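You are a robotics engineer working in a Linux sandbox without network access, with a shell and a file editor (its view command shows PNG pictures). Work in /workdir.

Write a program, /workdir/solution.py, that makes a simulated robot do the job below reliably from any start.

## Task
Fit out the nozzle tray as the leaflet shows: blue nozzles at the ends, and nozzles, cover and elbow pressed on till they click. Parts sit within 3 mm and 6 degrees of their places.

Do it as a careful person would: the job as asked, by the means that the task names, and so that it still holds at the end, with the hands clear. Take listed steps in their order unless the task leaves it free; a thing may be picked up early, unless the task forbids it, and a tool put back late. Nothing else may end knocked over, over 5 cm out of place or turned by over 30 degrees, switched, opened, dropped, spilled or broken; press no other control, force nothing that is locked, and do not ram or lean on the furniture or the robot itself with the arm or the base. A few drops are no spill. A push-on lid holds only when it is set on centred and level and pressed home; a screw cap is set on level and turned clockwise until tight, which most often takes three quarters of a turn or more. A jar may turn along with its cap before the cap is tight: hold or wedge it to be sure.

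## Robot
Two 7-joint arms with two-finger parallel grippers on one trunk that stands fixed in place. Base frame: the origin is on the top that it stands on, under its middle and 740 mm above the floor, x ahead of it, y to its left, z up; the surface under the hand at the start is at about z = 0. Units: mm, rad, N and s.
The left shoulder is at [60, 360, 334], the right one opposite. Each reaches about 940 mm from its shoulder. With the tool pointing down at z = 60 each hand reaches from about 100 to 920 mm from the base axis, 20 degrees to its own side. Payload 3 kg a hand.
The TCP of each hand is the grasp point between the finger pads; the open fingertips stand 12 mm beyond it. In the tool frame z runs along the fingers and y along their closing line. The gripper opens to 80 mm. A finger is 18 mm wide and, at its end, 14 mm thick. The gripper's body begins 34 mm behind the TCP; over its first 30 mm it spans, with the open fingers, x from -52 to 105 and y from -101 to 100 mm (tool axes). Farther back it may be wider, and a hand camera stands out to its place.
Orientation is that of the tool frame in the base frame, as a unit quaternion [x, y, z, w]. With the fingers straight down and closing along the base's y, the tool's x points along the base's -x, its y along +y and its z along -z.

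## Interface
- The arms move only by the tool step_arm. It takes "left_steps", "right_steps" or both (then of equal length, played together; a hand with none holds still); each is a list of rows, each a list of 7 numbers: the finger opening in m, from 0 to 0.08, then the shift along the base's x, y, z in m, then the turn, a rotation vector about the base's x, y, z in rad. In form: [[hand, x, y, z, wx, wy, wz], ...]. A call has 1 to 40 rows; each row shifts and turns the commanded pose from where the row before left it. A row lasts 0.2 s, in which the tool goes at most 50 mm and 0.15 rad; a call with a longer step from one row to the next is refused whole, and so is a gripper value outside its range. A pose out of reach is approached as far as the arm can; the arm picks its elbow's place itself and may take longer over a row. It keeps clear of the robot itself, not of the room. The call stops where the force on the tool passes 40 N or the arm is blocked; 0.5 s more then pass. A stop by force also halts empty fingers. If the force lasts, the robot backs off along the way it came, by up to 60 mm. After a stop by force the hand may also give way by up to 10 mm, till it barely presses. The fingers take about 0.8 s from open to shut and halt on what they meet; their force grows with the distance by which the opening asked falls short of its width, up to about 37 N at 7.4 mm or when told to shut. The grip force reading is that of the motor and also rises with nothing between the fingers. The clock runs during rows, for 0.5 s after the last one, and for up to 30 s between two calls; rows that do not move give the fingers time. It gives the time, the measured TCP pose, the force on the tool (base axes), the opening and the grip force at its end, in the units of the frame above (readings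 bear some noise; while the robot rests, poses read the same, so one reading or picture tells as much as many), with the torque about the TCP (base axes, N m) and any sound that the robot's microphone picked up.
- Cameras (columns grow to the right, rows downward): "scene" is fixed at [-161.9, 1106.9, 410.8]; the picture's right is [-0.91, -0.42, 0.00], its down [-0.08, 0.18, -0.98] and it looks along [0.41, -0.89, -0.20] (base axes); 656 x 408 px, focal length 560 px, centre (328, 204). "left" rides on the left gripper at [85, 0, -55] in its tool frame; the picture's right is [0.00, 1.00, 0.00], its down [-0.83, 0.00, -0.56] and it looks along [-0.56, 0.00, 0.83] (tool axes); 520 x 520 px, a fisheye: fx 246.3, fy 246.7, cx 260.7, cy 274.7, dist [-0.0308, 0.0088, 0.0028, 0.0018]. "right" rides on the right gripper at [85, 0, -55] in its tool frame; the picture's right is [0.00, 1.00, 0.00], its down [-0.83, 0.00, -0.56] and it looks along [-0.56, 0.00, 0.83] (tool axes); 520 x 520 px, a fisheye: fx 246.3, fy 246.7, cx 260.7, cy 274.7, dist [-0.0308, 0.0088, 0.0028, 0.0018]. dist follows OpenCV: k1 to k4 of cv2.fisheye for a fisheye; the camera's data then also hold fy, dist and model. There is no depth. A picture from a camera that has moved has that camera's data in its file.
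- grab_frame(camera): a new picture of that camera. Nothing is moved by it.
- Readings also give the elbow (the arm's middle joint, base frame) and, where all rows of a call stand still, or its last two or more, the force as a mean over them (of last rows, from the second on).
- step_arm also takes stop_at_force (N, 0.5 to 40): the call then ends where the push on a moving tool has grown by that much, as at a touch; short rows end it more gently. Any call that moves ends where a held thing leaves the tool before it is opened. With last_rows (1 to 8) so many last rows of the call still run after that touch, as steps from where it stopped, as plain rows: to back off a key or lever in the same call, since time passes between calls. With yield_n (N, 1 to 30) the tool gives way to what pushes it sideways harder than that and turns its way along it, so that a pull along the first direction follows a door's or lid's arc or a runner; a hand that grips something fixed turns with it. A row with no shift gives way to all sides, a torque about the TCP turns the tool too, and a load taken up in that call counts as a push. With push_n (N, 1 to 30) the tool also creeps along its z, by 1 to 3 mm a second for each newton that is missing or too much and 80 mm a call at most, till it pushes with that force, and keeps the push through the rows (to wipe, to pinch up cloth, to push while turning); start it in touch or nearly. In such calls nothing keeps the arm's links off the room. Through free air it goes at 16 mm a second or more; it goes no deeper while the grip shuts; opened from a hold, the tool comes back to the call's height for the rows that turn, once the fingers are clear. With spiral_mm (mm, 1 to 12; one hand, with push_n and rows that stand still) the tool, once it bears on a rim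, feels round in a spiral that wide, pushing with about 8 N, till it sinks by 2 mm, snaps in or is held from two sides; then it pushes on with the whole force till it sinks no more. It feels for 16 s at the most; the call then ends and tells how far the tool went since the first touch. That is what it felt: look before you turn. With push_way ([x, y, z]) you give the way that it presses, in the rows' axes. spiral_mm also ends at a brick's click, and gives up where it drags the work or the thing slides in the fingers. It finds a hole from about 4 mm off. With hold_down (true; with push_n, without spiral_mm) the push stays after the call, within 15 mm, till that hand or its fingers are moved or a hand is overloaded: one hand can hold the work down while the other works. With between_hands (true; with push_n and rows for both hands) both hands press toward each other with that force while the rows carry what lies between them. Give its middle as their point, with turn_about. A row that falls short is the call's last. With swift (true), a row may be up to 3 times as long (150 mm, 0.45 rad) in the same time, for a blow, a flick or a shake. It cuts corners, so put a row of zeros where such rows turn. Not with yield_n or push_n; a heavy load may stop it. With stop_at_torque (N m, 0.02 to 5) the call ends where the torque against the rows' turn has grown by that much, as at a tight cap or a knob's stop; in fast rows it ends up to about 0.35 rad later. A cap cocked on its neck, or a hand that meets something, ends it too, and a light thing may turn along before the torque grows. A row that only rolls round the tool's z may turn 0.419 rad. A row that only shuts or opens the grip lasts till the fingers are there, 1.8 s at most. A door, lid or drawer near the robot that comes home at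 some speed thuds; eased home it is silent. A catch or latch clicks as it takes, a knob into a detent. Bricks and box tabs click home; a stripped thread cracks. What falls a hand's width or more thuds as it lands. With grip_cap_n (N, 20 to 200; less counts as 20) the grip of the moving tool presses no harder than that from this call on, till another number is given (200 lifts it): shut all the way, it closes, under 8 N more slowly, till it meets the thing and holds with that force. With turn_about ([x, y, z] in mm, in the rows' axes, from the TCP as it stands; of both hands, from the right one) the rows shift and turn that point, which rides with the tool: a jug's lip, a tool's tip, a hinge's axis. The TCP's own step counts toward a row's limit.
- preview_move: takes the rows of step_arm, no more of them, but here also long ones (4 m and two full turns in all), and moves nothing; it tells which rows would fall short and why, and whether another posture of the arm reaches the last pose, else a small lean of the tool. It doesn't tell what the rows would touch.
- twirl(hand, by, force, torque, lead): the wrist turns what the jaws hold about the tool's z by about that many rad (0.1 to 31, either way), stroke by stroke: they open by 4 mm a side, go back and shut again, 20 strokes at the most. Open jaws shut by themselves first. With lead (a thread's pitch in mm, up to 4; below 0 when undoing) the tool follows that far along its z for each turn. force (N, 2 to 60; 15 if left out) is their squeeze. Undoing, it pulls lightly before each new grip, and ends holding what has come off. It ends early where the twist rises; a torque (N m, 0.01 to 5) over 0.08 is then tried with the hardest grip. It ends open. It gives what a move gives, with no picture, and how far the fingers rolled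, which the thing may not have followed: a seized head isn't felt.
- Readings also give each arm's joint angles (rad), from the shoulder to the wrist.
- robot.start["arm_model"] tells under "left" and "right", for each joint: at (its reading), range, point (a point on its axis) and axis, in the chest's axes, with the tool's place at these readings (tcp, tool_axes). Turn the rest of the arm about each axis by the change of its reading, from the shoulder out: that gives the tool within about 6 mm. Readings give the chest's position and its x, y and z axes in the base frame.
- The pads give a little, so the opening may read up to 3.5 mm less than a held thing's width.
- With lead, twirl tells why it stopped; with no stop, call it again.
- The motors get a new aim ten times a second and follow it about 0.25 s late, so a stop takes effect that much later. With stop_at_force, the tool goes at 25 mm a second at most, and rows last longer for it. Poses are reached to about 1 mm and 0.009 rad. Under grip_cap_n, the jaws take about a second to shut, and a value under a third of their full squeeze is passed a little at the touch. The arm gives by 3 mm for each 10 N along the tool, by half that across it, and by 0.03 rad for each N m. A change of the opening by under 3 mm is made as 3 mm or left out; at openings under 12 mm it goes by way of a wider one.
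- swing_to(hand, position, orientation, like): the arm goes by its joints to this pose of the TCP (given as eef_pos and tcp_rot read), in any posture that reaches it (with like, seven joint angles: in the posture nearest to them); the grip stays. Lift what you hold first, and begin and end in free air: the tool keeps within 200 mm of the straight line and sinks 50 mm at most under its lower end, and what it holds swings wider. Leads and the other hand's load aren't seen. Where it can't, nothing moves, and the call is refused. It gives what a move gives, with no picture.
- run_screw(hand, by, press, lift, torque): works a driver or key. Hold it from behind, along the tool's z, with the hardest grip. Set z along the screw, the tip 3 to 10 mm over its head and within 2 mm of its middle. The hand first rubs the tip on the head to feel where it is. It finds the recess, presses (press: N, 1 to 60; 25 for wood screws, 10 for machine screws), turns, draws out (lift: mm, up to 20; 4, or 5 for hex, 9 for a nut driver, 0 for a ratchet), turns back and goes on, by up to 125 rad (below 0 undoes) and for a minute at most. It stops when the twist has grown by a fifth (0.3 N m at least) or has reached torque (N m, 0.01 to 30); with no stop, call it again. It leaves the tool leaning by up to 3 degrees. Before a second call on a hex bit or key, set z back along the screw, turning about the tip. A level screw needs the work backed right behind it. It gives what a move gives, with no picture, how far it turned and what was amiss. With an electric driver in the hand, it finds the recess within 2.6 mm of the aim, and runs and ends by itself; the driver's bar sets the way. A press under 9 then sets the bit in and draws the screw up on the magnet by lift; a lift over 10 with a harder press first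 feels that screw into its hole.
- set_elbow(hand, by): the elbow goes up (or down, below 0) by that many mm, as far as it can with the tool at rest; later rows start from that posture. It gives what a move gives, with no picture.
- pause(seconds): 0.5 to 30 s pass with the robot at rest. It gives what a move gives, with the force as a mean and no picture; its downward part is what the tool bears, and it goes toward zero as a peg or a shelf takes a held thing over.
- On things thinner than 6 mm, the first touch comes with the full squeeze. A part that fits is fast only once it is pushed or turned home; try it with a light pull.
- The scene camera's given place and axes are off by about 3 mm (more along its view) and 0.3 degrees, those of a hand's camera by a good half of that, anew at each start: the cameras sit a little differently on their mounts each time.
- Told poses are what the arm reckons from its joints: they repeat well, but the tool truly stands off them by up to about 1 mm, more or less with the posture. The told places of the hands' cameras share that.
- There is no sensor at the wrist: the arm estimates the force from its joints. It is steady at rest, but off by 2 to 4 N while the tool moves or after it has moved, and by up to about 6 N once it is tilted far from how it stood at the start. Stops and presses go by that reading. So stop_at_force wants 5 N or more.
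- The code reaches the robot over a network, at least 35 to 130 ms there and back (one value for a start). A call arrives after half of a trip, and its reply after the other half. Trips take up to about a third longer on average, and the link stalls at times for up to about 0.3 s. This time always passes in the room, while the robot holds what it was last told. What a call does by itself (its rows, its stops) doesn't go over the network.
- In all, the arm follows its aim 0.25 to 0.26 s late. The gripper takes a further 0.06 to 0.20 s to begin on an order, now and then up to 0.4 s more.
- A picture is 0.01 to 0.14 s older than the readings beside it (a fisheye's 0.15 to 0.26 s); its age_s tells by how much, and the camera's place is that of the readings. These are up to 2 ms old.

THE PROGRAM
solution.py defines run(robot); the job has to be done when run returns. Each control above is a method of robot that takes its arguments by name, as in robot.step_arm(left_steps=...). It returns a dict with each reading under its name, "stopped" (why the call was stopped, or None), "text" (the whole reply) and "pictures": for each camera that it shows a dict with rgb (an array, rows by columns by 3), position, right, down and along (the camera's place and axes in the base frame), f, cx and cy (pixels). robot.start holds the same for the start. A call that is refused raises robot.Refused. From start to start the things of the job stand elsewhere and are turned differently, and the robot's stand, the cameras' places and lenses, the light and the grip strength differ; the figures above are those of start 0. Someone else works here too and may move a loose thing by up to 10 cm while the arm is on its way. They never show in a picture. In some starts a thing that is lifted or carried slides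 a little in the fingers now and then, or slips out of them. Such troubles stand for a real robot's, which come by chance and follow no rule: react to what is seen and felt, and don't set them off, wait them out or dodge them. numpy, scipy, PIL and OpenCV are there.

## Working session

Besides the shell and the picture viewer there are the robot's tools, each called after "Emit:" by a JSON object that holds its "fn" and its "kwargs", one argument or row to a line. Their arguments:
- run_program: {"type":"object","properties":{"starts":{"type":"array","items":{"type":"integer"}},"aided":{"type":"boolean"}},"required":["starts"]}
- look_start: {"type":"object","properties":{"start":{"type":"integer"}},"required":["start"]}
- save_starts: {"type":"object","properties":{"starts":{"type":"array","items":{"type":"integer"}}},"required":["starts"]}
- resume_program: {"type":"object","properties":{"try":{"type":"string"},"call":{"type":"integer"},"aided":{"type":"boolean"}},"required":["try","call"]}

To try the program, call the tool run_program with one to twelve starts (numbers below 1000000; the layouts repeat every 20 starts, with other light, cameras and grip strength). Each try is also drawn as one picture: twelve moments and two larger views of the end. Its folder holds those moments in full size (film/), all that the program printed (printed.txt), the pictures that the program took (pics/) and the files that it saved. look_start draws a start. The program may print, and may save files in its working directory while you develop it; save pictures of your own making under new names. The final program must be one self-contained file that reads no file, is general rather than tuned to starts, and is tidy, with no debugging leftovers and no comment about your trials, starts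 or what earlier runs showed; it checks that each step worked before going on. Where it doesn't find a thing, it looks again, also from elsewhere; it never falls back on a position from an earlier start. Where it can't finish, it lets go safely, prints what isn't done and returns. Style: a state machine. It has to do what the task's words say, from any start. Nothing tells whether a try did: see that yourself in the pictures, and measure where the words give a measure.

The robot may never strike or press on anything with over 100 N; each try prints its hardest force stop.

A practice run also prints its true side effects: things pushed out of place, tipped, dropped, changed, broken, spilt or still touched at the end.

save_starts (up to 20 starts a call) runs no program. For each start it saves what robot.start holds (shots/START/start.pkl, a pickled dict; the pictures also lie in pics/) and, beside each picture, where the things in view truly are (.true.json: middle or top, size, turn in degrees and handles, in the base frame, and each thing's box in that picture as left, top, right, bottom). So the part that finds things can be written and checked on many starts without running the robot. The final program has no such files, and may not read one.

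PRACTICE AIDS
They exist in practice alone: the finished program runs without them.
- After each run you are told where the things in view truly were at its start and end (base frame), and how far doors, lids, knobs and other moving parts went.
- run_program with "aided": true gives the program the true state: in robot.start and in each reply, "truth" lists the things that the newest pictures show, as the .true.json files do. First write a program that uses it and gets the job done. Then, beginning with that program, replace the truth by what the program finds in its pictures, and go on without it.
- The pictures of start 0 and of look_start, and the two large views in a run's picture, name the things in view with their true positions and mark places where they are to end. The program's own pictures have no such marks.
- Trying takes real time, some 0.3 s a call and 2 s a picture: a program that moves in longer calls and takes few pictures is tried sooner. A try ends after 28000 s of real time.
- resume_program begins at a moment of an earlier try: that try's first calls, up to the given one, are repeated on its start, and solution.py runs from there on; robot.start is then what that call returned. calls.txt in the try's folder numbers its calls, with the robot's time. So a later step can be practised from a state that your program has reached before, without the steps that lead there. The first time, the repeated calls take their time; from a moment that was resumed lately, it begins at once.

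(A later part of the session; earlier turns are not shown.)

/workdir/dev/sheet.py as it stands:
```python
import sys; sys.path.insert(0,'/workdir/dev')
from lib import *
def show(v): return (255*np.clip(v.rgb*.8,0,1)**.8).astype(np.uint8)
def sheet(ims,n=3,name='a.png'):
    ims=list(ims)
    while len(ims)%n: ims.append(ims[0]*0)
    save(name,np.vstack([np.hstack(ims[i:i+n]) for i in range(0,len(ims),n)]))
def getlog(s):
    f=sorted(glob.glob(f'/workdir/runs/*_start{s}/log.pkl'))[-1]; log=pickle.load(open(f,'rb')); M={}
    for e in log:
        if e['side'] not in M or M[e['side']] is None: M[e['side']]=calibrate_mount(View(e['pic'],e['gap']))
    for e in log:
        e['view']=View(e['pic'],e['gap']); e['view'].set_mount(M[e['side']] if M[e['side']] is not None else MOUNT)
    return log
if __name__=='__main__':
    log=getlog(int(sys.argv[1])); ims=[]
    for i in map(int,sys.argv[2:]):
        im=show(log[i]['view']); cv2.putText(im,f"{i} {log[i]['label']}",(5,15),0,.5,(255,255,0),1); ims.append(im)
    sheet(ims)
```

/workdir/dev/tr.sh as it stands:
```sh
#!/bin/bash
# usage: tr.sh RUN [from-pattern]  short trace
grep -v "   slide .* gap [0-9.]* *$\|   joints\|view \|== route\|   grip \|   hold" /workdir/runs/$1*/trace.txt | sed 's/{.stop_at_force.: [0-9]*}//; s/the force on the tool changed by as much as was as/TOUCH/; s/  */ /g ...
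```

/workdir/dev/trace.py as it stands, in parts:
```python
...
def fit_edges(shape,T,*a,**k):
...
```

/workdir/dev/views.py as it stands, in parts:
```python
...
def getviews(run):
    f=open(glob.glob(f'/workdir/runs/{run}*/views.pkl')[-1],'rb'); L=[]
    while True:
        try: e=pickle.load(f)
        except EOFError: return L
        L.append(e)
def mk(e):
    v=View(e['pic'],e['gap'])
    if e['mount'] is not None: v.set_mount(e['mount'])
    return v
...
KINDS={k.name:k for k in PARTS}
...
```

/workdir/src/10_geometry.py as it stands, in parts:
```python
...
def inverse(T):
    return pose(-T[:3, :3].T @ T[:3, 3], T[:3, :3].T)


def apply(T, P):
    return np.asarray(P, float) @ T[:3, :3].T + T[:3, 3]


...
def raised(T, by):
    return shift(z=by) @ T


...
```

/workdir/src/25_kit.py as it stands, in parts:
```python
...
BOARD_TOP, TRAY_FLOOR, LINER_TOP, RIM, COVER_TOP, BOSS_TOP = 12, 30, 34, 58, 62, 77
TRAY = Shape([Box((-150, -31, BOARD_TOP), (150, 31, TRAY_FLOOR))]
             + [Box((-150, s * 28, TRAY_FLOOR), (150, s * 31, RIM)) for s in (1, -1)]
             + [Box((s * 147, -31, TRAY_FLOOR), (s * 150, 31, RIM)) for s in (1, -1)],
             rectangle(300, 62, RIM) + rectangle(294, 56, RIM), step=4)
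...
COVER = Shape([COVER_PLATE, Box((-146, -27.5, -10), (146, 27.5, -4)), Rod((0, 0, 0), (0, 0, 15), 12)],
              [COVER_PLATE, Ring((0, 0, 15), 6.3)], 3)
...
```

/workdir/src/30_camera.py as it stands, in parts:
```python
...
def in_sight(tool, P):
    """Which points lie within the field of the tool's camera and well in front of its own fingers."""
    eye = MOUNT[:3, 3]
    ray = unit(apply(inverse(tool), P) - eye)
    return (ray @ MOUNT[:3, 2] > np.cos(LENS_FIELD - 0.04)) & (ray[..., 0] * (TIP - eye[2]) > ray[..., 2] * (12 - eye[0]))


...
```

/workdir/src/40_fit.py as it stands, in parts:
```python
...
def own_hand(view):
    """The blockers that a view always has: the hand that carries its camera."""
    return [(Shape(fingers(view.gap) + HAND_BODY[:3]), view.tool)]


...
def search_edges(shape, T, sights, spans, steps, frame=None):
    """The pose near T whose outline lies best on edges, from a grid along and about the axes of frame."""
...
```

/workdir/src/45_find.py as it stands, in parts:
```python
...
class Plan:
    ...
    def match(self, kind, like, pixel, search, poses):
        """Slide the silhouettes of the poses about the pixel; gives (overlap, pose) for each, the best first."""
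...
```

View /workdir/v/a.png

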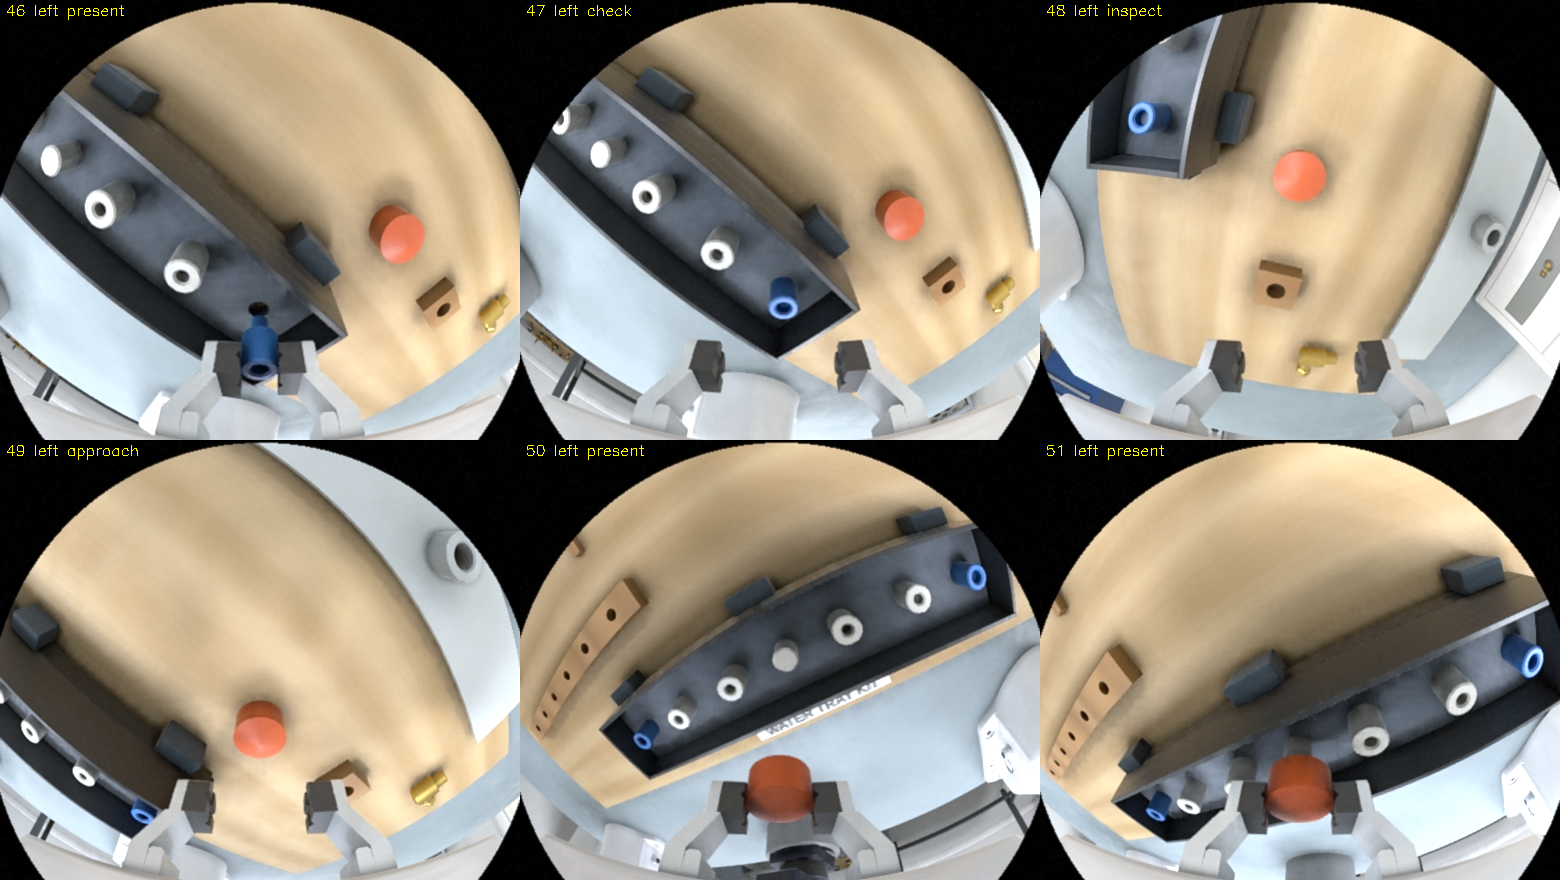

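```bash
cd /workdir; dev/tr.sh 047_start24 | awk '/== choose \[cover/{f=1} /== present \[cover/{f=0} f' | head -60; echo ------; dev/tr.sh 047_start58 | awk '/== choose \[blue/{f=1} /== choose \[cone/{f=0} f' | grep -v "fit find_in_hand.*XX" | head -150
```

```text
== choose [cover] t=778.6 call=379
 part [442.7 -240.6 18.2] up=True sc=0.79 grip left cost 0.4 w24.0 o36 at [442.9 -240.6 38.3] yaw 176 lean 0 room 3.5 cpu 0.0
== inspect [cover] t=778.6 call=379
 part [442.5 -232.5 15.3] up=True sc=0.68 grip left cost 0.4 w24.0 o36 at [442.5 -232.5 35.4] yaw 176 lean 0 room 3.9 cpu 1.7
== approach [cover] t=781.0 call=381
 fit approach cover sup 0.68 at [441.3 -235.8 19.1] d [-0.3 -0.4 -0.3] ERR [-0.8 10.2 -3.4] tilt 1.6/0 yaw 86.5/-94.0
== pick [cover] t=784.4 call=383
 feel left at [441.1 -236.5 47.2] goal [440.9 -235.8 35.1] F [0.2, -1.5, 0.0] gap 35.9 TOUCH 
 !! Trouble the fingers met something 12 mm early
== recover [cover] t=788.5 call=385
== choose [cover] t=791.5 call=387
 part [441.4 -235.9 14.9] up=True sc=0.68 grip left cost 0.4 w24.0 o36 at [441.3 -235.8 35.1] yaw 177 lean 0 room 3.7 cpu 0.0
== inspect [cover] t=791.5 call=387
 part [441.8 -240.3 13.4] up=True sc=0.68 grip left cost 0.4 w24.0 o36 at [444.6 -240.4 33.4] yaw -4 lean 8 room 4.0 cpu 4.4
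== approach [cover] t=793.1 call=389
 fit approach cover sup 0.40 at [442.5 -240.3 17.6] d [0.1 -0. 0. ] ERR [0.8 6.7 -5. ] tilt 8.2/0 yaw 86.2/-94.0
 !! Trouble it is not under the hand
== recover [cover] t=803.6 call=391
== choose [cover] t=806.7 call=393
 part [441.8 -240.3 13.4] up=True sc=0.68 grip left cost 0.4 w24.0 o36 at [444.6 -240.4 33.4] yaw -4 lean 8 room 4.0 cpu 0.0
== inspect [cover] t=806.7 call=393
 fit inspect cover sup 0.94 at [442.8 -244.7 19.8] d [0.4 -4.4 2.2] ERR [0.8 2.3 -2.7] tilt 0.3/0 yaw 86.4/-94.0
 part [442.8 -244.7 15.6] up=True sc=0.94 grip left cost 0.4 w24.0 o36 at [442.8 -244.7 35.8] yaw 176 lean 0 room 3.8 cpu 1.8
== approach [cover] t=808.6 call=395
 fit approach cover sup 0.84 at [440.1 -244.7 19. ] d [-0.7 -0. -0.8] ERR [-2. 2.3 -3.5] tilt 1.9/0 yaw 86.5/-94.0
== pick [cover] t=816.4 call=397
 feel left at [439.8 -244. 35.2] goal [439.6 -244.6 35. ] F [-0.2, -0.9, 1.7] gap 35.9 
------
== choose [blue nozzle] t=771.1 call=278
 part [341.1 25.1 28.2] up=True sc=0.77 grip left cost 0.0 w16.0 o28 at [341.2 25. 44.6] yaw -90 lean 0 room 5.7 cpu 1.2
== inspect [blue nozzle] t=771.1 call=278
 part [340.5 24.4 27.9] up=True sc=0.82 grip left cost 0.0 w16.0 o28 at [340.5 24.3 44.3] yaw -90 lean 0 room 6.0 cpu 0.9
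== approach [blue nozzle] t=775.2 call=280
 fit approach drip sup 0.80 at [340.5 25.1 24.1] d [0.1 -0.2 -0.2] ERR [0.5 1.1 -0.9] tilt 1.6/0 yaw 0.1/-90.0
== pick [blue nozzle] t=777.7 call=282
 feel left at [340.6 25.4 44.6] goal [340.5 25. 44.1] F [1.0, -0.5, 1.0] gap 27.6 
== present [blue nozzle] t=784.5 call=286
 fit find_in_hand drip sup 0.52 at [250.5 -19.5 102.2] d [0.1 -0.1 0.3] ERR [0.5 1.5 -0.8] tilt 0.4/2 yaw -0.2/-90.0
 fit find_in_hand drip sup 0.60 at [250.4 -20.4 101.4] d [0. -0.7 -0.5] ERR [0.4 0.4 -1.6] tilt 4.5/2 yaw -0.2/-90.0
 fit find_seat liner sup 0.62 at [249.6 -108.5 34.1] d [-0.2 0.2 0.1] ERR [-0.4 1.5 0.1] tilt 0.1/0 yaw -90.2/90.0
 fit find_seat None sup 0.42 at [250.2 -109.5 -0.3] d [0.6 -1. -0.4]
 fit find_in_hand drip sup 0.72 at [250.3 14.5 53.7] d [-0.1 -0. 0.1] ERR [0.4 1.5 -0.3] tilt 0.2/2 yaw -0.4/-90.0
 fit find_in_hand drip sup 0.71 at [250.3 13.9 53.3] d [-0.2 -0.6 -0.4] ERR [0.3 0.9 -0.7] tilt 0.3/2 yaw -0.4/-90.0
 fit find_seat liner sup 0.56 at [249.9 -108.6 33.9] d [0.3 -0.1 -0.1] ERR [-0.1 1.4 -0.1] tilt 0.1/0 yaw -90.2/90.0
 fit find_seat None sup 0.41 at [250.7 -109.7 -0.5] d [0.7 -1. -0.4]
== insert [blue nozzle] t=789.0 call=290
 feel left at [250.8 14.4 60.8] goal [250.4 14.7 52.9] F [0.1, 1.2, -1.2] gap 15.2 TOUCH 
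== push_home [blue nozzle] t=793.0 call=292
 push left at [250.8 14.4 60. ] goal [250.4 14.7 58.8] F [-0.2, 1.3, 1.0] gap 15.2 
 push left at [250.8 14.4 59.8] goal [250.4 14.7 56.8] F [-0.7, 2.8, 7.2] gap 15.2 
 push left at [250.9 14.3 58.6] goal [250.4 14.7 54.8] F [-1.4, 3.7, 12.9] gap 15.2 
 push left at [250.8 14.4 58.1] goal [250.4 14.7 52.8] F [-2.8, 2.3, 15.9] gap 15.2 
 push left at [251.1 14.2 56.4] goal [250.4 14.7 50.8] F [-2.3, 2.5, 16.2] gap 15.2 
 push left at [250.8 14.1 54.5] goal [250.4 14.7 48.8] F [-1.8, 3.0, 17.4] gap 15.2 snap 
 push left at [250.8 14.6 54.5] goal [250.4 14.7 52.8] F [-0.6, -0.3, 3.8] gap 15.2 
== press [blue nozzle] t=804.6 call=301
 feel left at [251. 14.7 65.3] goal [250.4 14.8 60.8] F [0.3, 0.5, 1.2] gap 0.0 TOUCH 
 push left at [251. 14.7 65.2] goal [250.4 14.8 63.3] F [-0.2, 2.2, 8.6] gap 0.0 
 push left at [251.2 14.4 65.1] goal [250.4 14.8 61.3] F [-0.3, 3.7, 15.9] gap 0.0 
 push left at [250.9 14.6 65.1] goal [250.4 14.8 64.9] F [0.2, 0.1, 1.6] gap 0.0 
== check [blue nozzle] t=813.0 call=307
 fit check drip sup 0.67 at [250.1 13.7 33.6] d [-0.3 -0.1 -0.2] ERR [0.1 0.7 -1.4] tilt 0.2/2 yaw -0.0/-90.0
== choose [blue nozzle] t=813.9 call=309
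 part [384.8 178.3 19.5] up=False sc=0.84 grip right cost 3.1 w16.0 o28 at [379. 175.2 25.5] yaw 28 lean 0 room 3.5 cpu 1.0
== inspect [blue nozzle] t=813.9 call=309
 swing left [-1.1 0.6 2.2 2.6 -0.6 1. -0. ] -> [1. -0.4 0. 2.6 0. 0.9 -0.5] err [-0.6 -0.3 0.4]
 part [384.4 177.5 19.2] up=False sc=0.79 grip right cost 4.2 w16.0 o28 at [378.7 174.3 25.1] yaw 29 lean 0 room 3.1 cpu 2.5
== approach [blue nozzle] t=830.8 call=314
 fit approach drip sup 0.90 at [381.2 176.2 19.3] d [-0.1 0.4 0.1] ERR [0.9 0.6 -0.7] tilt 90.1/90 yaw 118.7/119.0
== pick [blue nozzle] t=835.1 call=316
 feel right at [378.4 174.7 24.9] goal [378.6 174.8 25.3] F [-0.3, 0.7, 2.2] gap 27.7 
== hand_over [blue nozzle] t=841.7 call=320
 swing left [-0.1 -0.7 -0.6 2.7 -0.4 1.1 -0.4] -> [-1.3 1. 1.9 2.6 -0.7 0.5 1.1] err [0.5 0.3 0.2]
 fit hand_over drip sup 0.75 at [409.7 -55.3 134. ] d [0.7 -0.1 -0.6] ERR [-0.3 0.8 0.1] tilt 44.6/45 yaw 179.4/-103.0
 feel left at [410.5 -41.3 148.7] goal [409.8 -41.2 148.2] F [0.5, 0.2, 0.9] gap 31.9 
 swing right [-0.3 -0.6 1. 2.6 0.6 1. -1.4] -> [0.6 -0.4 0. 2.6 0. 0.9 -0.9] err [0.1 0. 0.1]
== present [blue nozzle] t=872.5 call=335
 fit find_in_hand drip sup 0.48 at [249.4 -267.3 102.1] d [0.3 -0.1 0.2] ERR [1.4 1.8 -0.9] tilt 0.6/1 yaw 89.9/171.0
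 fit find_in_hand drip sup 0.69 at [249.2 -268.9 101.3] d [0. -0.9 -0.6] ERR [1.1 0.3 -1.7] tilt 2.9/1 yaw 89.8/171.0
 fit find_seat liner sup 0.97 at [250.4 -108.7 34. ] d [-0.5 -0.1 -0. ] ERR [0.4 0.3 -0. ] tilt 0.0/0 yaw -90.1/90.0
 fit find_seat None sup 0.77 at [250.7 -109.1 -0.2] d [0.2 -0.4 -0.2]
 fit find_in_hand drip sup 0.58 at [249.8 -232.8 53.5] d [-0.2 0.1 -0.1] ERR [0.8 0.2 -1.5] tilt 0.2/3 yaw 89.2/171.0
 fit find_in_hand drip sup 0.62 at [249.8 -231.8 54.2] d [-0.1 -0.7 -0.4] ERR [0.8 1.1 -0.8] tilt 0.9/3 yaw 89.7/171.0
 fit find_seat liner sup 0.87 at [250.5 -109.1 33.2] d [0.1 -0.4 -0.8] ERR [0.5 -0.1 -0.8] tilt 0.0/0 yaw -90.1/90.0
 fit find_seat None sup 0.72 at [250.6 -109.4 -0.7] d [0.1 -0.3 0.1]
== insert [blue nozzle] t=878.4 call=339
 feel left at [250.8 -232.9 61.3] goal [250.6 -232.2 53.3] F [-0.8, -0.5, 0.1] gap 15.1 TOUCH 
== push_home [blue nozzle] t=883.0 call=341
 push left at [250.5 -232.8 61.3] goal [250.5 -232.2 59.3] F [-0.6, 1.0, 4.4] gap 15.1 
 push left at [250.6 -233.1 61.2] goal [250.5 -232.2 57.3] F [-1.2, 0.4, 7.9] gap 15.1 
 push left at [250.6 -233.7 60.9] goal [250.5 -232.2 55.3] F [-0.3, 0.3, 10.9] gap 15.1 
 push left at [250.5 -234.7 60.6] goal [250.5 -232.2 53.3] F [-1.2, -0.8, 12.5] gap 15.0 
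 push left at [250.8 -235.8 60. ] goal [250.5 -232.2 51.3] F [-2.2, -2.2, 15.4] gap 15.0 
 push left at [250.5 -235.2 60.2] goal [250.5 -232.2 54.7] F [0.4, -5.7, 7.7] gap 15.0 
 fit find_in_hand drip sup 0.38 at [250.5 -236.5 39.1] d [-0. -0. 0.2] ERR [0.5 -1.5 -1.9] tilt 0.5/14 yaw 89.9/171.0
 fit find_in_hand drip sup 0.74 at [250.7 -230.9 42.4] d [0.2 0.5 0.4] ERR [0.7 3.3 1.3] tilt 15.2/14 yaw 88.8/171.0
 !! Trouble it has landed 9 mm above its seat and 2 mm beside it
== recover [blue nozzle] t=890.5 call=348
== present [blue nozzle] t=900.0 call=354
 fit find_in_hand drip sup 0.33 at [251.2 -268.5 103.9] d [0.2 -0. -0. ] ERR [1.2 4.5 -0.1] tilt 0.4/8 yaw 88.2/170.0
 fit find_in_hand drip sup 0.72 at [251.1 -273.7 102.4] d [-0. -2.1 -0.8] ERR [1.1 -0.1 -1.6] tilt 11.6/8 yaw 89.7/170.0
 fit find_seat liner sup 0.96 at [250.7 -107.8 34. ] d [0.2 0.4 -0. ] ERR [0.7 1.2 -0. ] tilt 0.0/0 yaw -90.1/90.0
 fit find_seat None sup 0.77 at [250.8 -108.2 -0.4] d [0.2 -0.4 -0.3]
 fit find_in_hand drip sup 0.63 at [250.5 -231.8 54.3] d [-0.2 0. -0. ] ERR [1.5 0.2 -1.7] tilt 0.3/4 yaw 89.8/170.0
 fit find_in_hand drip sup 0.71 at [250.4 -231. 54.8] d [-0.1 -0.9 -0.5] ERR [1.5 0.9 -1.2] tilt 2.3/4 yaw 90.2/170.0
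 fit find_seat liner sup 0.75 at [251. -107.9 33.7] d [0.3 -0.1 -0.3] ERR [1. 1.1 -0.3] tilt 0.0/0 yaw -90.2/90.0
 fit find_seat None sup 0.72 at [251. -108.2 -0.4] d [-0. -0.3 -0.1]
== insert [blue nozzle] t=904.3 call=358
 feel left at [250.2 -230.8 61. ] goal [250.7 -230.5 53.1] F [0.2, -0.1, 0.9] gap 15.0 TOUCH 
== push_home [blue nozzle] t=908.9 call=360
 push left at [250.4 -230.5 61. ] goal [250.7 -230.5 59. ] F [-0.4, 0.8, 5.3] gap 15.0 
 push left at [250.5 -230.9 60.9] goal [250.7 -230.5 57. ] F [-0.7, 1.6, 9.2] gap 15.0 
 push left at [250.7 -231.7 60.8] goal [250.7 -230.5 55. ] F [-1.5, 0.7, 12.8] gap 15.0 
 push left at [250.8 -232.5 60.4] goal [250.7 -230.5 53. ] F [-0.1, -0.9, 13.8] gap 15.0 
 push left at [251.1 -233.5 59.8] goal [250.7 -230.5 51. ] F [-0.1, -1.1, 16.2] gap 15.0 
 push left at [251.1 -233.2 59.9] goal [250.7 -230.5 54.7] F [1.4, -5.1, 9.8] gap 15.0 
 fit find_in_hand drip sup 0.46 at [250.6 -234.9 39.8] d [-0.1 -0. 0.1] ERR [0.6 -0.8 -1.2] tilt 0.6/11 yaw 89.6/169.0
 fit find_in_hand drip sup 0.78 at [250.7 -230.4 42.4] d [0.1 1.1 0.9] ERR [0.7 3. 1.4] tilt 10.3/11 yaw 89.5/169.0
 !! Trouble it has landed 9 mm above its seat and 2 mm beside it
== recover [blue nozzle] t=916.5 call=367
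== present [blue nozzle] t=925.9 call=373
 fit find_in_hand drip sup 0.42 at [251. -266.9 104.9] d [-0.5 -0. -0. ] ERR [1.1 4.1 -0.1] tilt 0.7/5 yaw 91.8/167.0
 fit find_in_hand drip sup 0.78 at [251.5 -271.2 103.5] d [-0.1 -1.3 -0.7] ERR [1.5 0.2 -1.5] tilt 8.3/5 yaw 90.3/167.0
 fit find_seat liner sup 0.94 at [250.6 -107.3 33.9] d [-0.4 -0.4 -0.1] ERR [0.6 1.7 -0.1] tilt 0.0/0 yaw -90.1/90.0
 fit find_seat None sup 0.78 at [250.9 -107.8 -0.6] d [0.3 -0.5 -0.5]
 fit find_in_hand drip sup 0.64 at [251.3 -231.1 54.2] d [-0.1 0. -0.1] ERR [1.3 0.9 -1.8] tilt 0.1/3 yaw 90.3/167.0
 fit find_in_hand drip sup 0.75 at [251.3 -230.8 54.2] d [-0.1 -0.4 0. ] ERR [1.3 1.1 -1.8] tilt 2.0/3 yaw 90.4/167.0
 fit find_seat liner sup 0.80 at [250.8 -107.5 33.7] d [0.2 -0.2 -0.3] ERR [0.8 1.5 -0.3] tilt 0.0/0 yaw -90.1/90.0
 fit find_seat None sup 0.83 at [251.1 -108. -0.8] d [0.3 -0.5 -0.5]
== insert [blue nozzle] t=930.2 call=377
 feel left at [250.8 -228.5 64.4] goal [250.8 -228.3 52.3] F [-0.5, -0.4, 1.4] gap 15.0 TOUCH 
== wring [blue nozzle] t=934.0 call=379
 push left at [250.7 -228.7 64.4] goal [250.8 -228.2 62.4] F [-0.2, 1.2, 4.2] gap 15.0 
 push left at [250.9 -228.9 64.3] goal [250.8 -228.2 60.4] F [-2.3, 1.6, 9.0] gap 15.0 
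 push left at [250.8 -229.4 64.2] goal [250.8 -228.2 58.4] F [0.1, 1.7, 12.0] gap 15.0 
 push left at [250.7 -230.2 64. ] goal [250.8 -228.2 56.4] F [-1.4, -0.2, 12.7] gap 15.0 
 push left at [250.3 -230.1 59.4] goal [250.8 -228.2 54.4] F [-1.1, -2.2, 10.6] gap 14.8 
 push left at [250.3 -229.9 59.4] goal [250.8 -228.2 56.4] F [-0.3, -3.3, 6.3] gap 14.8 
 fit find_in_hand drip sup 0.38 at [250.6 -232.3 40.3] d [0.2 -0.1 0.6] ERR [1.6 -0.3 -1.7] tilt 0.6/5 yaw 90.2/165.0
 fit find_in_hand drip sup 0.71 at [250.6 -230.3 41.9] d [0.3 0.1 0.4] ERR [1.6 1.6 -0.1] tilt 1.7/5 yaw 89.6/165.0
 feel left at [250.4 -230. 59.6] goal [250.8 -228.2 50.1] F [-1.2, -2.8, 1.4] gap 14.8 TOUCH 
== push_home [blue nozzle] t=943.1 call=387
 push left at [250.7 -229.8 59.6] goal [250.8 -228.2 57.6] F [-2.5, -3.8, 4.6] gap 14.8 
 push left at [250.8 -229.9 59.6] goal [250.8 -228.2 55.6] F [-3.0, -2.0, 9.1] gap 14.8 
 push left at [250.8 -229.9 59.6] goal [250.8 -228.2 53.6] F [-3.5, -0.1, 13.3] gap 14.8 
 push left at [250.8 -229.9 59.6] goal [250.8 -228.2 51.6] F [-2.5, 0.5, 17.1] gap 14.8 
 push left at [250.9 -230.2 59.4] goal [250.8 -228.2 49.6] F [-2.9, 1.5, 21.0] gap 14.8 
 push left at [251.2 -231.8 58.8] goal [250.8 -228.2 47.6] F [-1.7, -0.5, 22.2] gap 15.0 
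 push left at [251.5 -233.2 58. ] goal [250.8 -228.2 45.6] F [-2.5, -3.1, 23.4] gap 15.1 
 push left at [251.7 -232. 58.3] goal [250.8 -228.2 51.4] F [-1.6, -5.9, 12.7] gap 15.0 
 fit find_in_hand drip sup 0.53 at [251.2 -232.3 41.2] d [-0.1 -0.1 0.7] ERR [1.2 1.7 -0.8] tilt 1.4/10 yaw 90.1/166.0
 fit find_in_hand drip sup 0.75 at [251.1 -231. 41.8] d [-0.1 -1.2 -0.7] ERR [1.1 2.7 -0.2] tilt 7.2/10 yaw 90.4/166.0
 !! Trouble it has landed 8 mm above its seat and 1 mm beside it
== recover [blue nozzle] t=953.5 call=396
== present [blue nozzle] t=963.0 call=402
 fit find_in_hand drip sup 0.41 at [250.3 -266.7 106.5] d [-0.2 -0. 0.1] ERR [0.3 3.3 -0.5] tilt 0.4/4 yaw 90.5/164.0
 fit find_in_hand drip sup 0.77 at [250.6 -270.9 105.2] d [0.1 -1. -0.7] ERR [0.6 -0.6 -1.9] tilt 6.6/4 yaw 90.1/164.0
 fit find_seat liner sup 0.99 at [250.4 -107.4 33.9] d [-0.4 0. -0.1] ERR [0.4 1.6 -0.1] tilt 0.0/0 yaw -90.1/90.0
 fit find_seat None sup 0.79 at [250.7 -107.9 -0.5] d [0.3 -0.4 -0.4]
 fit find_in_hand drip sup 0.70 at [250.3 -231.3 54.3] d [-0. 0. -0.1] ERR [1.3 -0.3 -1.7] tilt 0.2/3 yaw 91.1/164.0
 fit find_in_hand drip sup 0.72 at [250.4 -230.8 54.4] d [0. -0.1 0.3] ERR [1.4 0.2 -1.6] tilt 1.7/3 yaw 91.6/164.0
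 fit find_seat liner sup 0.80 at [250.9 -107.4 33.9] d [0.4 0. -0.1] ERR [0.9 1.6 -0.1] tilt 0.0/0 yaw -90.2/90.0
 fit find_seat None sup 0.68 at [250.9 -107.9 -0.4] d [0. -0.4 -0.3]
== insert [blue nozzle] t=967.1 call=406
 feel left at [250.8 -230. 56.4] goal [250.5 -230. 51. ] F [-0.4, 1.3, 0.9] gap 15.0 TOUCH 
== push_home [blue nozzle] t=971.7 call=408
 push left at [250.9 -230.1 56.4] goal [250.4 -230. 54.4] F [-0.8, 2.8, 5.5] gap 15.0 
 push left at [250.8 -230.5 56.3] goal [250.4 -230. 52.4] F [-1.0, 4.1, 9.2] gap 15.0 
 push left at [250.7 -230.4 56. ] goal [250.4 -230. 50.4] F [-0.5, 2.3, 10.0] gap 15.0 
 push left at [250.7 -230.4 55.2] goal [250.4 -230. 48.4] F [-0.5, 3.1, 12.6] gap 15.0 
 push left at [250.9 -230.7 54.4] goal [250.4 -230. 46.4] F [-0.9, 4.2, 15.6] gap 15.0 
 push left at [251.1 -230.7 52.5] goal [250.4 -230. 44.4] F [-0.6, 4.9, 15.3] gap 15.0 
 push left at [250.8 -230.7 50.5] goal [250.4 -230. 42.4] F [-0.1, 4.4, 15.7] gap 15.0 snap 
 push left at [250.8 -230.7 50.5] goal [250.4 -230. 45.9] F [0.9, 0.9, 7.4] gap 15.0 
== press [blue nozzle] t=985.0 call=418
 feel left at [250.1 -232.1 63.7] goal [250.5 -231.7 60.8] F [0.0, -0.2, -0.5] gap 0.0 TOUCH 
 push left at [250.2 -232.2 63.7] goal [250.5 -231.7 61.7] F [-0.1, 1.5, 4.0] gap 0.0 
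 push left at [250.3 -232.3 63.7] goal [250.5 -231.7 59.7] F [-1.3, 1.4, 7.6] gap 0.0 
```

```bash
cd /workdir; cat > dev/stat.py <<'EOF'
import re,sys,glob
for run in sys.argv[1:]:
  for f in sorted(glob.glob(f'/workdir/runs/{run}*/trace.txt')):
    L=open(f).read().splitlines(); out=[]
    for i,l in enumerate(L):
        m=re.match(r'== insert \[(.*)\]',l)
        if m and m[1] not in('liner','cover'):
            fl=next(x for x in L[i+1:] if 'feel' in x or '!!' in x)
            n=re.findall(r'\[([^\]]*)\]',fl)
            if len(n)<2: continue
            at,goal=[list(map(float,x.split())) for x in n[:2]]
            seq=[]
            for x in L[i+1:]:
                if x.startswith('=='):
                    s=x.split()[1]; seq.append(s)
                    if s in('check','recover'): break
            out.append(f"{m[1][0]}{at[2]-goal[2]-1:.1f}{'w'*('wring' in seq)}{'X'*('recover' in seq)}")
    print(f.split('/')[-2],' '.join(out))
EOF
python dev/stat.py 044 047
```

```text
044_start22 w5.7 w6.1 w7.0 w5.3 b4.1 b7.2 c11.6w e1.6
044_start27 
044_start28 w5.2 w5.2 w6.0 w6.3 b4.3 b4.4 c10.5w e2.4
044_start36 w5.7 w6.7 w6.3 w5.5 b5.6 b5.3 c12.3w e12.1w
044_start47 
044_start49 w8.0w w5.3 w5.4 w7.6w b4.4 b6.5 c14.1w e2.0
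044_start57 w4.7 w6.1 w7.7w w5.0 b5.5 b3.8 c0.2 e10.6w
044_start58 w5.1 w6.6 w5.4 w8.2w b5.6 b4.3 c10.0w
047_start23 w5.7 w5.6 w5.0 w5.3 b7.8w b5.7 c3.7wX c3.6wX
047_start24 w6.4 w5.9 w12.4wX w7.7w w8.1w b4.8 b4.6 c14.4w e2.0
047_start27 w6.0 w5.7 w5.8 w6.6 b5.4 b6.8 c-0.3 e1.9
047_start58 w5.4 w8.0w w6.0 w5.7 b6.9 b7.0X b6.9X b11.1wX b4.4 c0.0 e1.5
```

```bash
cd /workdir/dev; cat > ttray.py <<'EOF'
from views import *
np.set_printoptions(suppress=True,precision=1,linewidth=200)
def tray_lift(view,kit,fitted,held):
    cover=[T for n,T in fitted if n=='cover']
    shape,home=(COVER,raised(kit,COVER_TOP)) if cover else (TRAY,kit)
    bl=[(KINDS[n].shape,T) for n,T in fitted if n!='cover']+own_hand(view)+held
    sights=[(view,bl)]
    frame=raised(kit,RIM)
    T=search_edges(shape,raised(home,3),sights,(6,3,4.5,0,1.2,0),(1.5,1.5,1.5,1,0.6,1),frame)
    fit=fit_edges(shape,T,sights,(3,2,3,0.5,1,1),frame,reaches=(3,2,1.5))
    move=fit.T@inverse(home)
    P=apply(kit,[(x,0,RIM) for x in range(-150,151,25)])
    s=in_sight(view.tool,P)|(np.linalg.norm((P-view.tool[:3,3])[:,:2],axis=1)<30)
    d=apply(move,P)-P
    near=np.argmin(np.linalg.norm((P-view.tool[:3,3])[:,:2],axis=1))
    return fit.support,d[s,2].max(),d[near],d[[0,-1],2]
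for run in sys.argv[1:]:
    for i,e in enumerate(getviews(run)):
        if e['label'] in('check','wring','push_home'):
            v=mk(e); k=KINDS[e['part'][0]]
            held=[(k.shape,v.tool@e['hold'])] if e['hold'] is not None else []
            fitted=e['fitted']+([e['part']] if e['label']=='check' else [])
            sup,mx,dn,ends=tray_lift(v,e['kit'],fitted,held)
            print(run,i,e['side'][0],e['label'],k.name,f"sup {sup:.2f} max {mx:.1f}",dn,ends,'<<<'*int(mx>2))
EOF
PYTHONPATH=.:$PYTHONPATH python ttray.py 047_start23 047_start58 047_start24
```

```text
047_start23 10 l check liner sup 0.79 max -0.3 [-0.4 -0.4 -0.8] [-1.4 -0.3] 
047_start23 15 r check white nozzle sup 0.80 max 0.6 [ 0.3  1.7 -0.1] [-0.6  1.3] 
047_start23 20 r check white nozzle sup 0.78 max 0.2 [-0.2  2.1 -0.4] [-0.9  0.5] 
047_start23 28 l check white nozzle sup 0.73 max -1.2 [-0.1 -0.6 -1.3] [-1.7 -1.1] 
047_start23 36 l check white nozzle sup 0.82 max -0.4 [ 0.7 -0.5 -0.5] [-1.8 -0.1] 
047_start23 41 r wring blue nozzle sup 0.83 max -0.6 [ 1.1  1.5 -0.6] [-0.6 -0.7] 
047_start23 42 r check blue nozzle sup 0.76 max -2.4 [-0.1  4.1 -2.7] [-2.8 -1.9] 
047_start23 47 l check blue nozzle sup 0.80 max 5.1 [-1.3 -3.7  4.6] [-1.4  5.1] <<<
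047_start23 52 l wring cone sup 0.69 max 4.5 [-0.8 -0.   1.7] [-2.4  5.9] <<<
047_start23 55 l wring cone sup 0.72 max 4.8 [-0.9  1.5  1.9] [-2.4  6.2] <<<
047_start58 10 l check liner sup 0.65 max -1.1 [ 1.   0.5 -1.4] [-1.6 -1.1] 
047_start58 16 l check white nozzle sup 0.64 max -1.3 [ 0.3  0.8 -1.3] [-1.4 -1. ] 
047_start58 22 r wring white nozzle sup 0.64 max 0.0 [-0.6  0.3 -0.3] [-0.6  0.2] 
047_start58 23 r check white nozzle sup 0.81 max -0.8 [-1.1  1.3 -1.1] [-1.4 -0.7] 
047_start58 31 l check white nozzle sup 0.64 max -0.6 [-0.1 -0.9 -1.3] [-0.3 -2. ] 
047_start58 44 l check white nozzle sup 0.68 max -1.2 [ 0.1 -0.7 -1.9] [-0.6 -2.4] 
047_start58 49 l check blue nozzle sup 0.48 max -0.8 [ 0.3  0.5 -1. ] [-0.8 -2.8] 
047_start58 55 l push_home blue nozzle sup 0.66 max -0.6 [ 0.6  0.3 -1.3] [ 0.7 -1.4] 
047_start58 58 l push_home blue nozzle sup 0.62 max -0.2 [ 0.6 -0.1 -1.3] [ 1.7 -1.5] 
047_start58 61 l wring blue nozzle sup 0.65 max -0.9 [ 0.7  0.4 -1.3] [-0.2 -1.4] 
047_start58 62 l push_home blue nozzle sup 0.65 max -0.7 [ 0.9  0.7 -1.2] [ 0.2 -1.3] 
047_start58 65 l check blue nozzle sup 0.70 max 0.2 [ 0.7 -0.3 -0.8] [ 1.5 -1. ] 
047_start58 70 l check cone sup 0.64 max -1.5 [ 1.5 -0.6 -2.1] [-1.4 -2.8] 
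047_start58 75 l check cover sup 0.89 max -1.8 [ 1.3  0.7 -1.9] [-1.8 -1.9] 
047_start58 83 l check elbow sup 0.94 max -0.5 [ 0.9  0.6 -0.8] [-0.5 -1.2] 
047_start24 10 l check liner sup 0.63 max -1.7 [ 0.7 -1.1 -1.9] [-1.7 -2.1] 
047_start24 16 l check white nozzle sup 0.67 max -0.8 [ 0.7 -0.8 -0.9] [-1.  -0.4] 
047_start24 22 l check white nozzle sup 0.70 max -1.3 [ 0.8 -0.7 -1.3] [-1.4 -1.2] 
047_start24 30 l wring white nozzle sup 0.63 max -1.4 [ 0.8  1.8 -1.4] [-1.7 -1.2] 
047_start24 31 l push_home white nozzle sup 0.65 max -1.7 [ 0.6 -0.  -1.8] [-1.6 -1.9] 
047_start24 34 l wring white nozzle sup 0.64 max -1.5 [ 0.5  0.1 -1.5] [-1.7 -1.4] 
047_start24 35 l check white nozzle sup 0.71 max -1.6 [ 0.6  0.5 -1.7] [-2.3 -1.4] 
047_start24 43 l wring white nozzle sup 0.62 max -2.0 [ 1. -0. -2.] [-2. -2.] 
047_start24 44 l check white nozzle sup 0.73 max -1.9 [ 0.5  0.2 -1.9] [-2.4 -1.8] 
047_start24 49 r check blue nozzle sup 0.91 max 0.0 [-0.2 -0.7 -0. ] [ 0. -1.] 
047_start24 54 l check blue nozzle sup 0.76 max 3.4 [2.8 4.5 2.4] [4.6 2.2] <<<
047_start24 59 l wring cone sup 0.61 max -1.2 [ 0.9 -0.9 -1.4] [-1.1 -1.7] 
047_start24 60 l check cone sup 0.69 max -1.2 [ 0.5  1.4 -1.3] [-1.7 -0.8] 
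047_start24 69 l check cover sup 0.90 max -1.5 [ 0.7 -0.6 -2. ] [-2.5 -1.5] 
047_start24 75 r check elbow sup 0.95 max 0.2 [ 0.4 -1.2 -0. ] [ 0.5 -0.5] 
```

```bash
cd /workdir; python - <<'EOF'
import cv2,numpy as np
im=cv2.imread('runs/047_start23/film/11_679s.png'); print(im.shape)
s=im.shape[1]/320
c=im[int(25*s):int(60*s),int(70*s):int(140*s)]
c=(255*np.clip(c/255.*2.2,0,1)**0.6).astype(np.uint8)
cv2.imwrite('v/b.png',cv2.resize(c,None,fx=8,fy=8,interpolation=cv2.INTER_CUBIC))
EOF
cd dev; cat > /tmp/t.py <<'EOF'
from views import *
L=getviews('047_start24')
for i in (49,54,59):
    print(i,[(t['name'],t['centre'],t['tilt']) for t in L[i]['truth'] if 'nozzle tray' in t['name'] or 'liner' in t['name']])
EOF
PYTHONPATH=.:$PYTHONPATH python /tmp/t.py
```

```text
(400, 640, 3)
49 [('tray liner', [249.0, -111.0, 40.0], 0), ('nozzle tray', [250.0, -110.0, 35.0], 0)]
54 [('tray liner', [249.0, -112.0, 40.0], 0), ('nozzle tray', [250.0, -111.0, 35.0], 0)]
59 [('tray liner', [249.0, -112.0, 40.0], 0), ('nozzle tray', [250.0, -111.0, 35.0], 0)]
```

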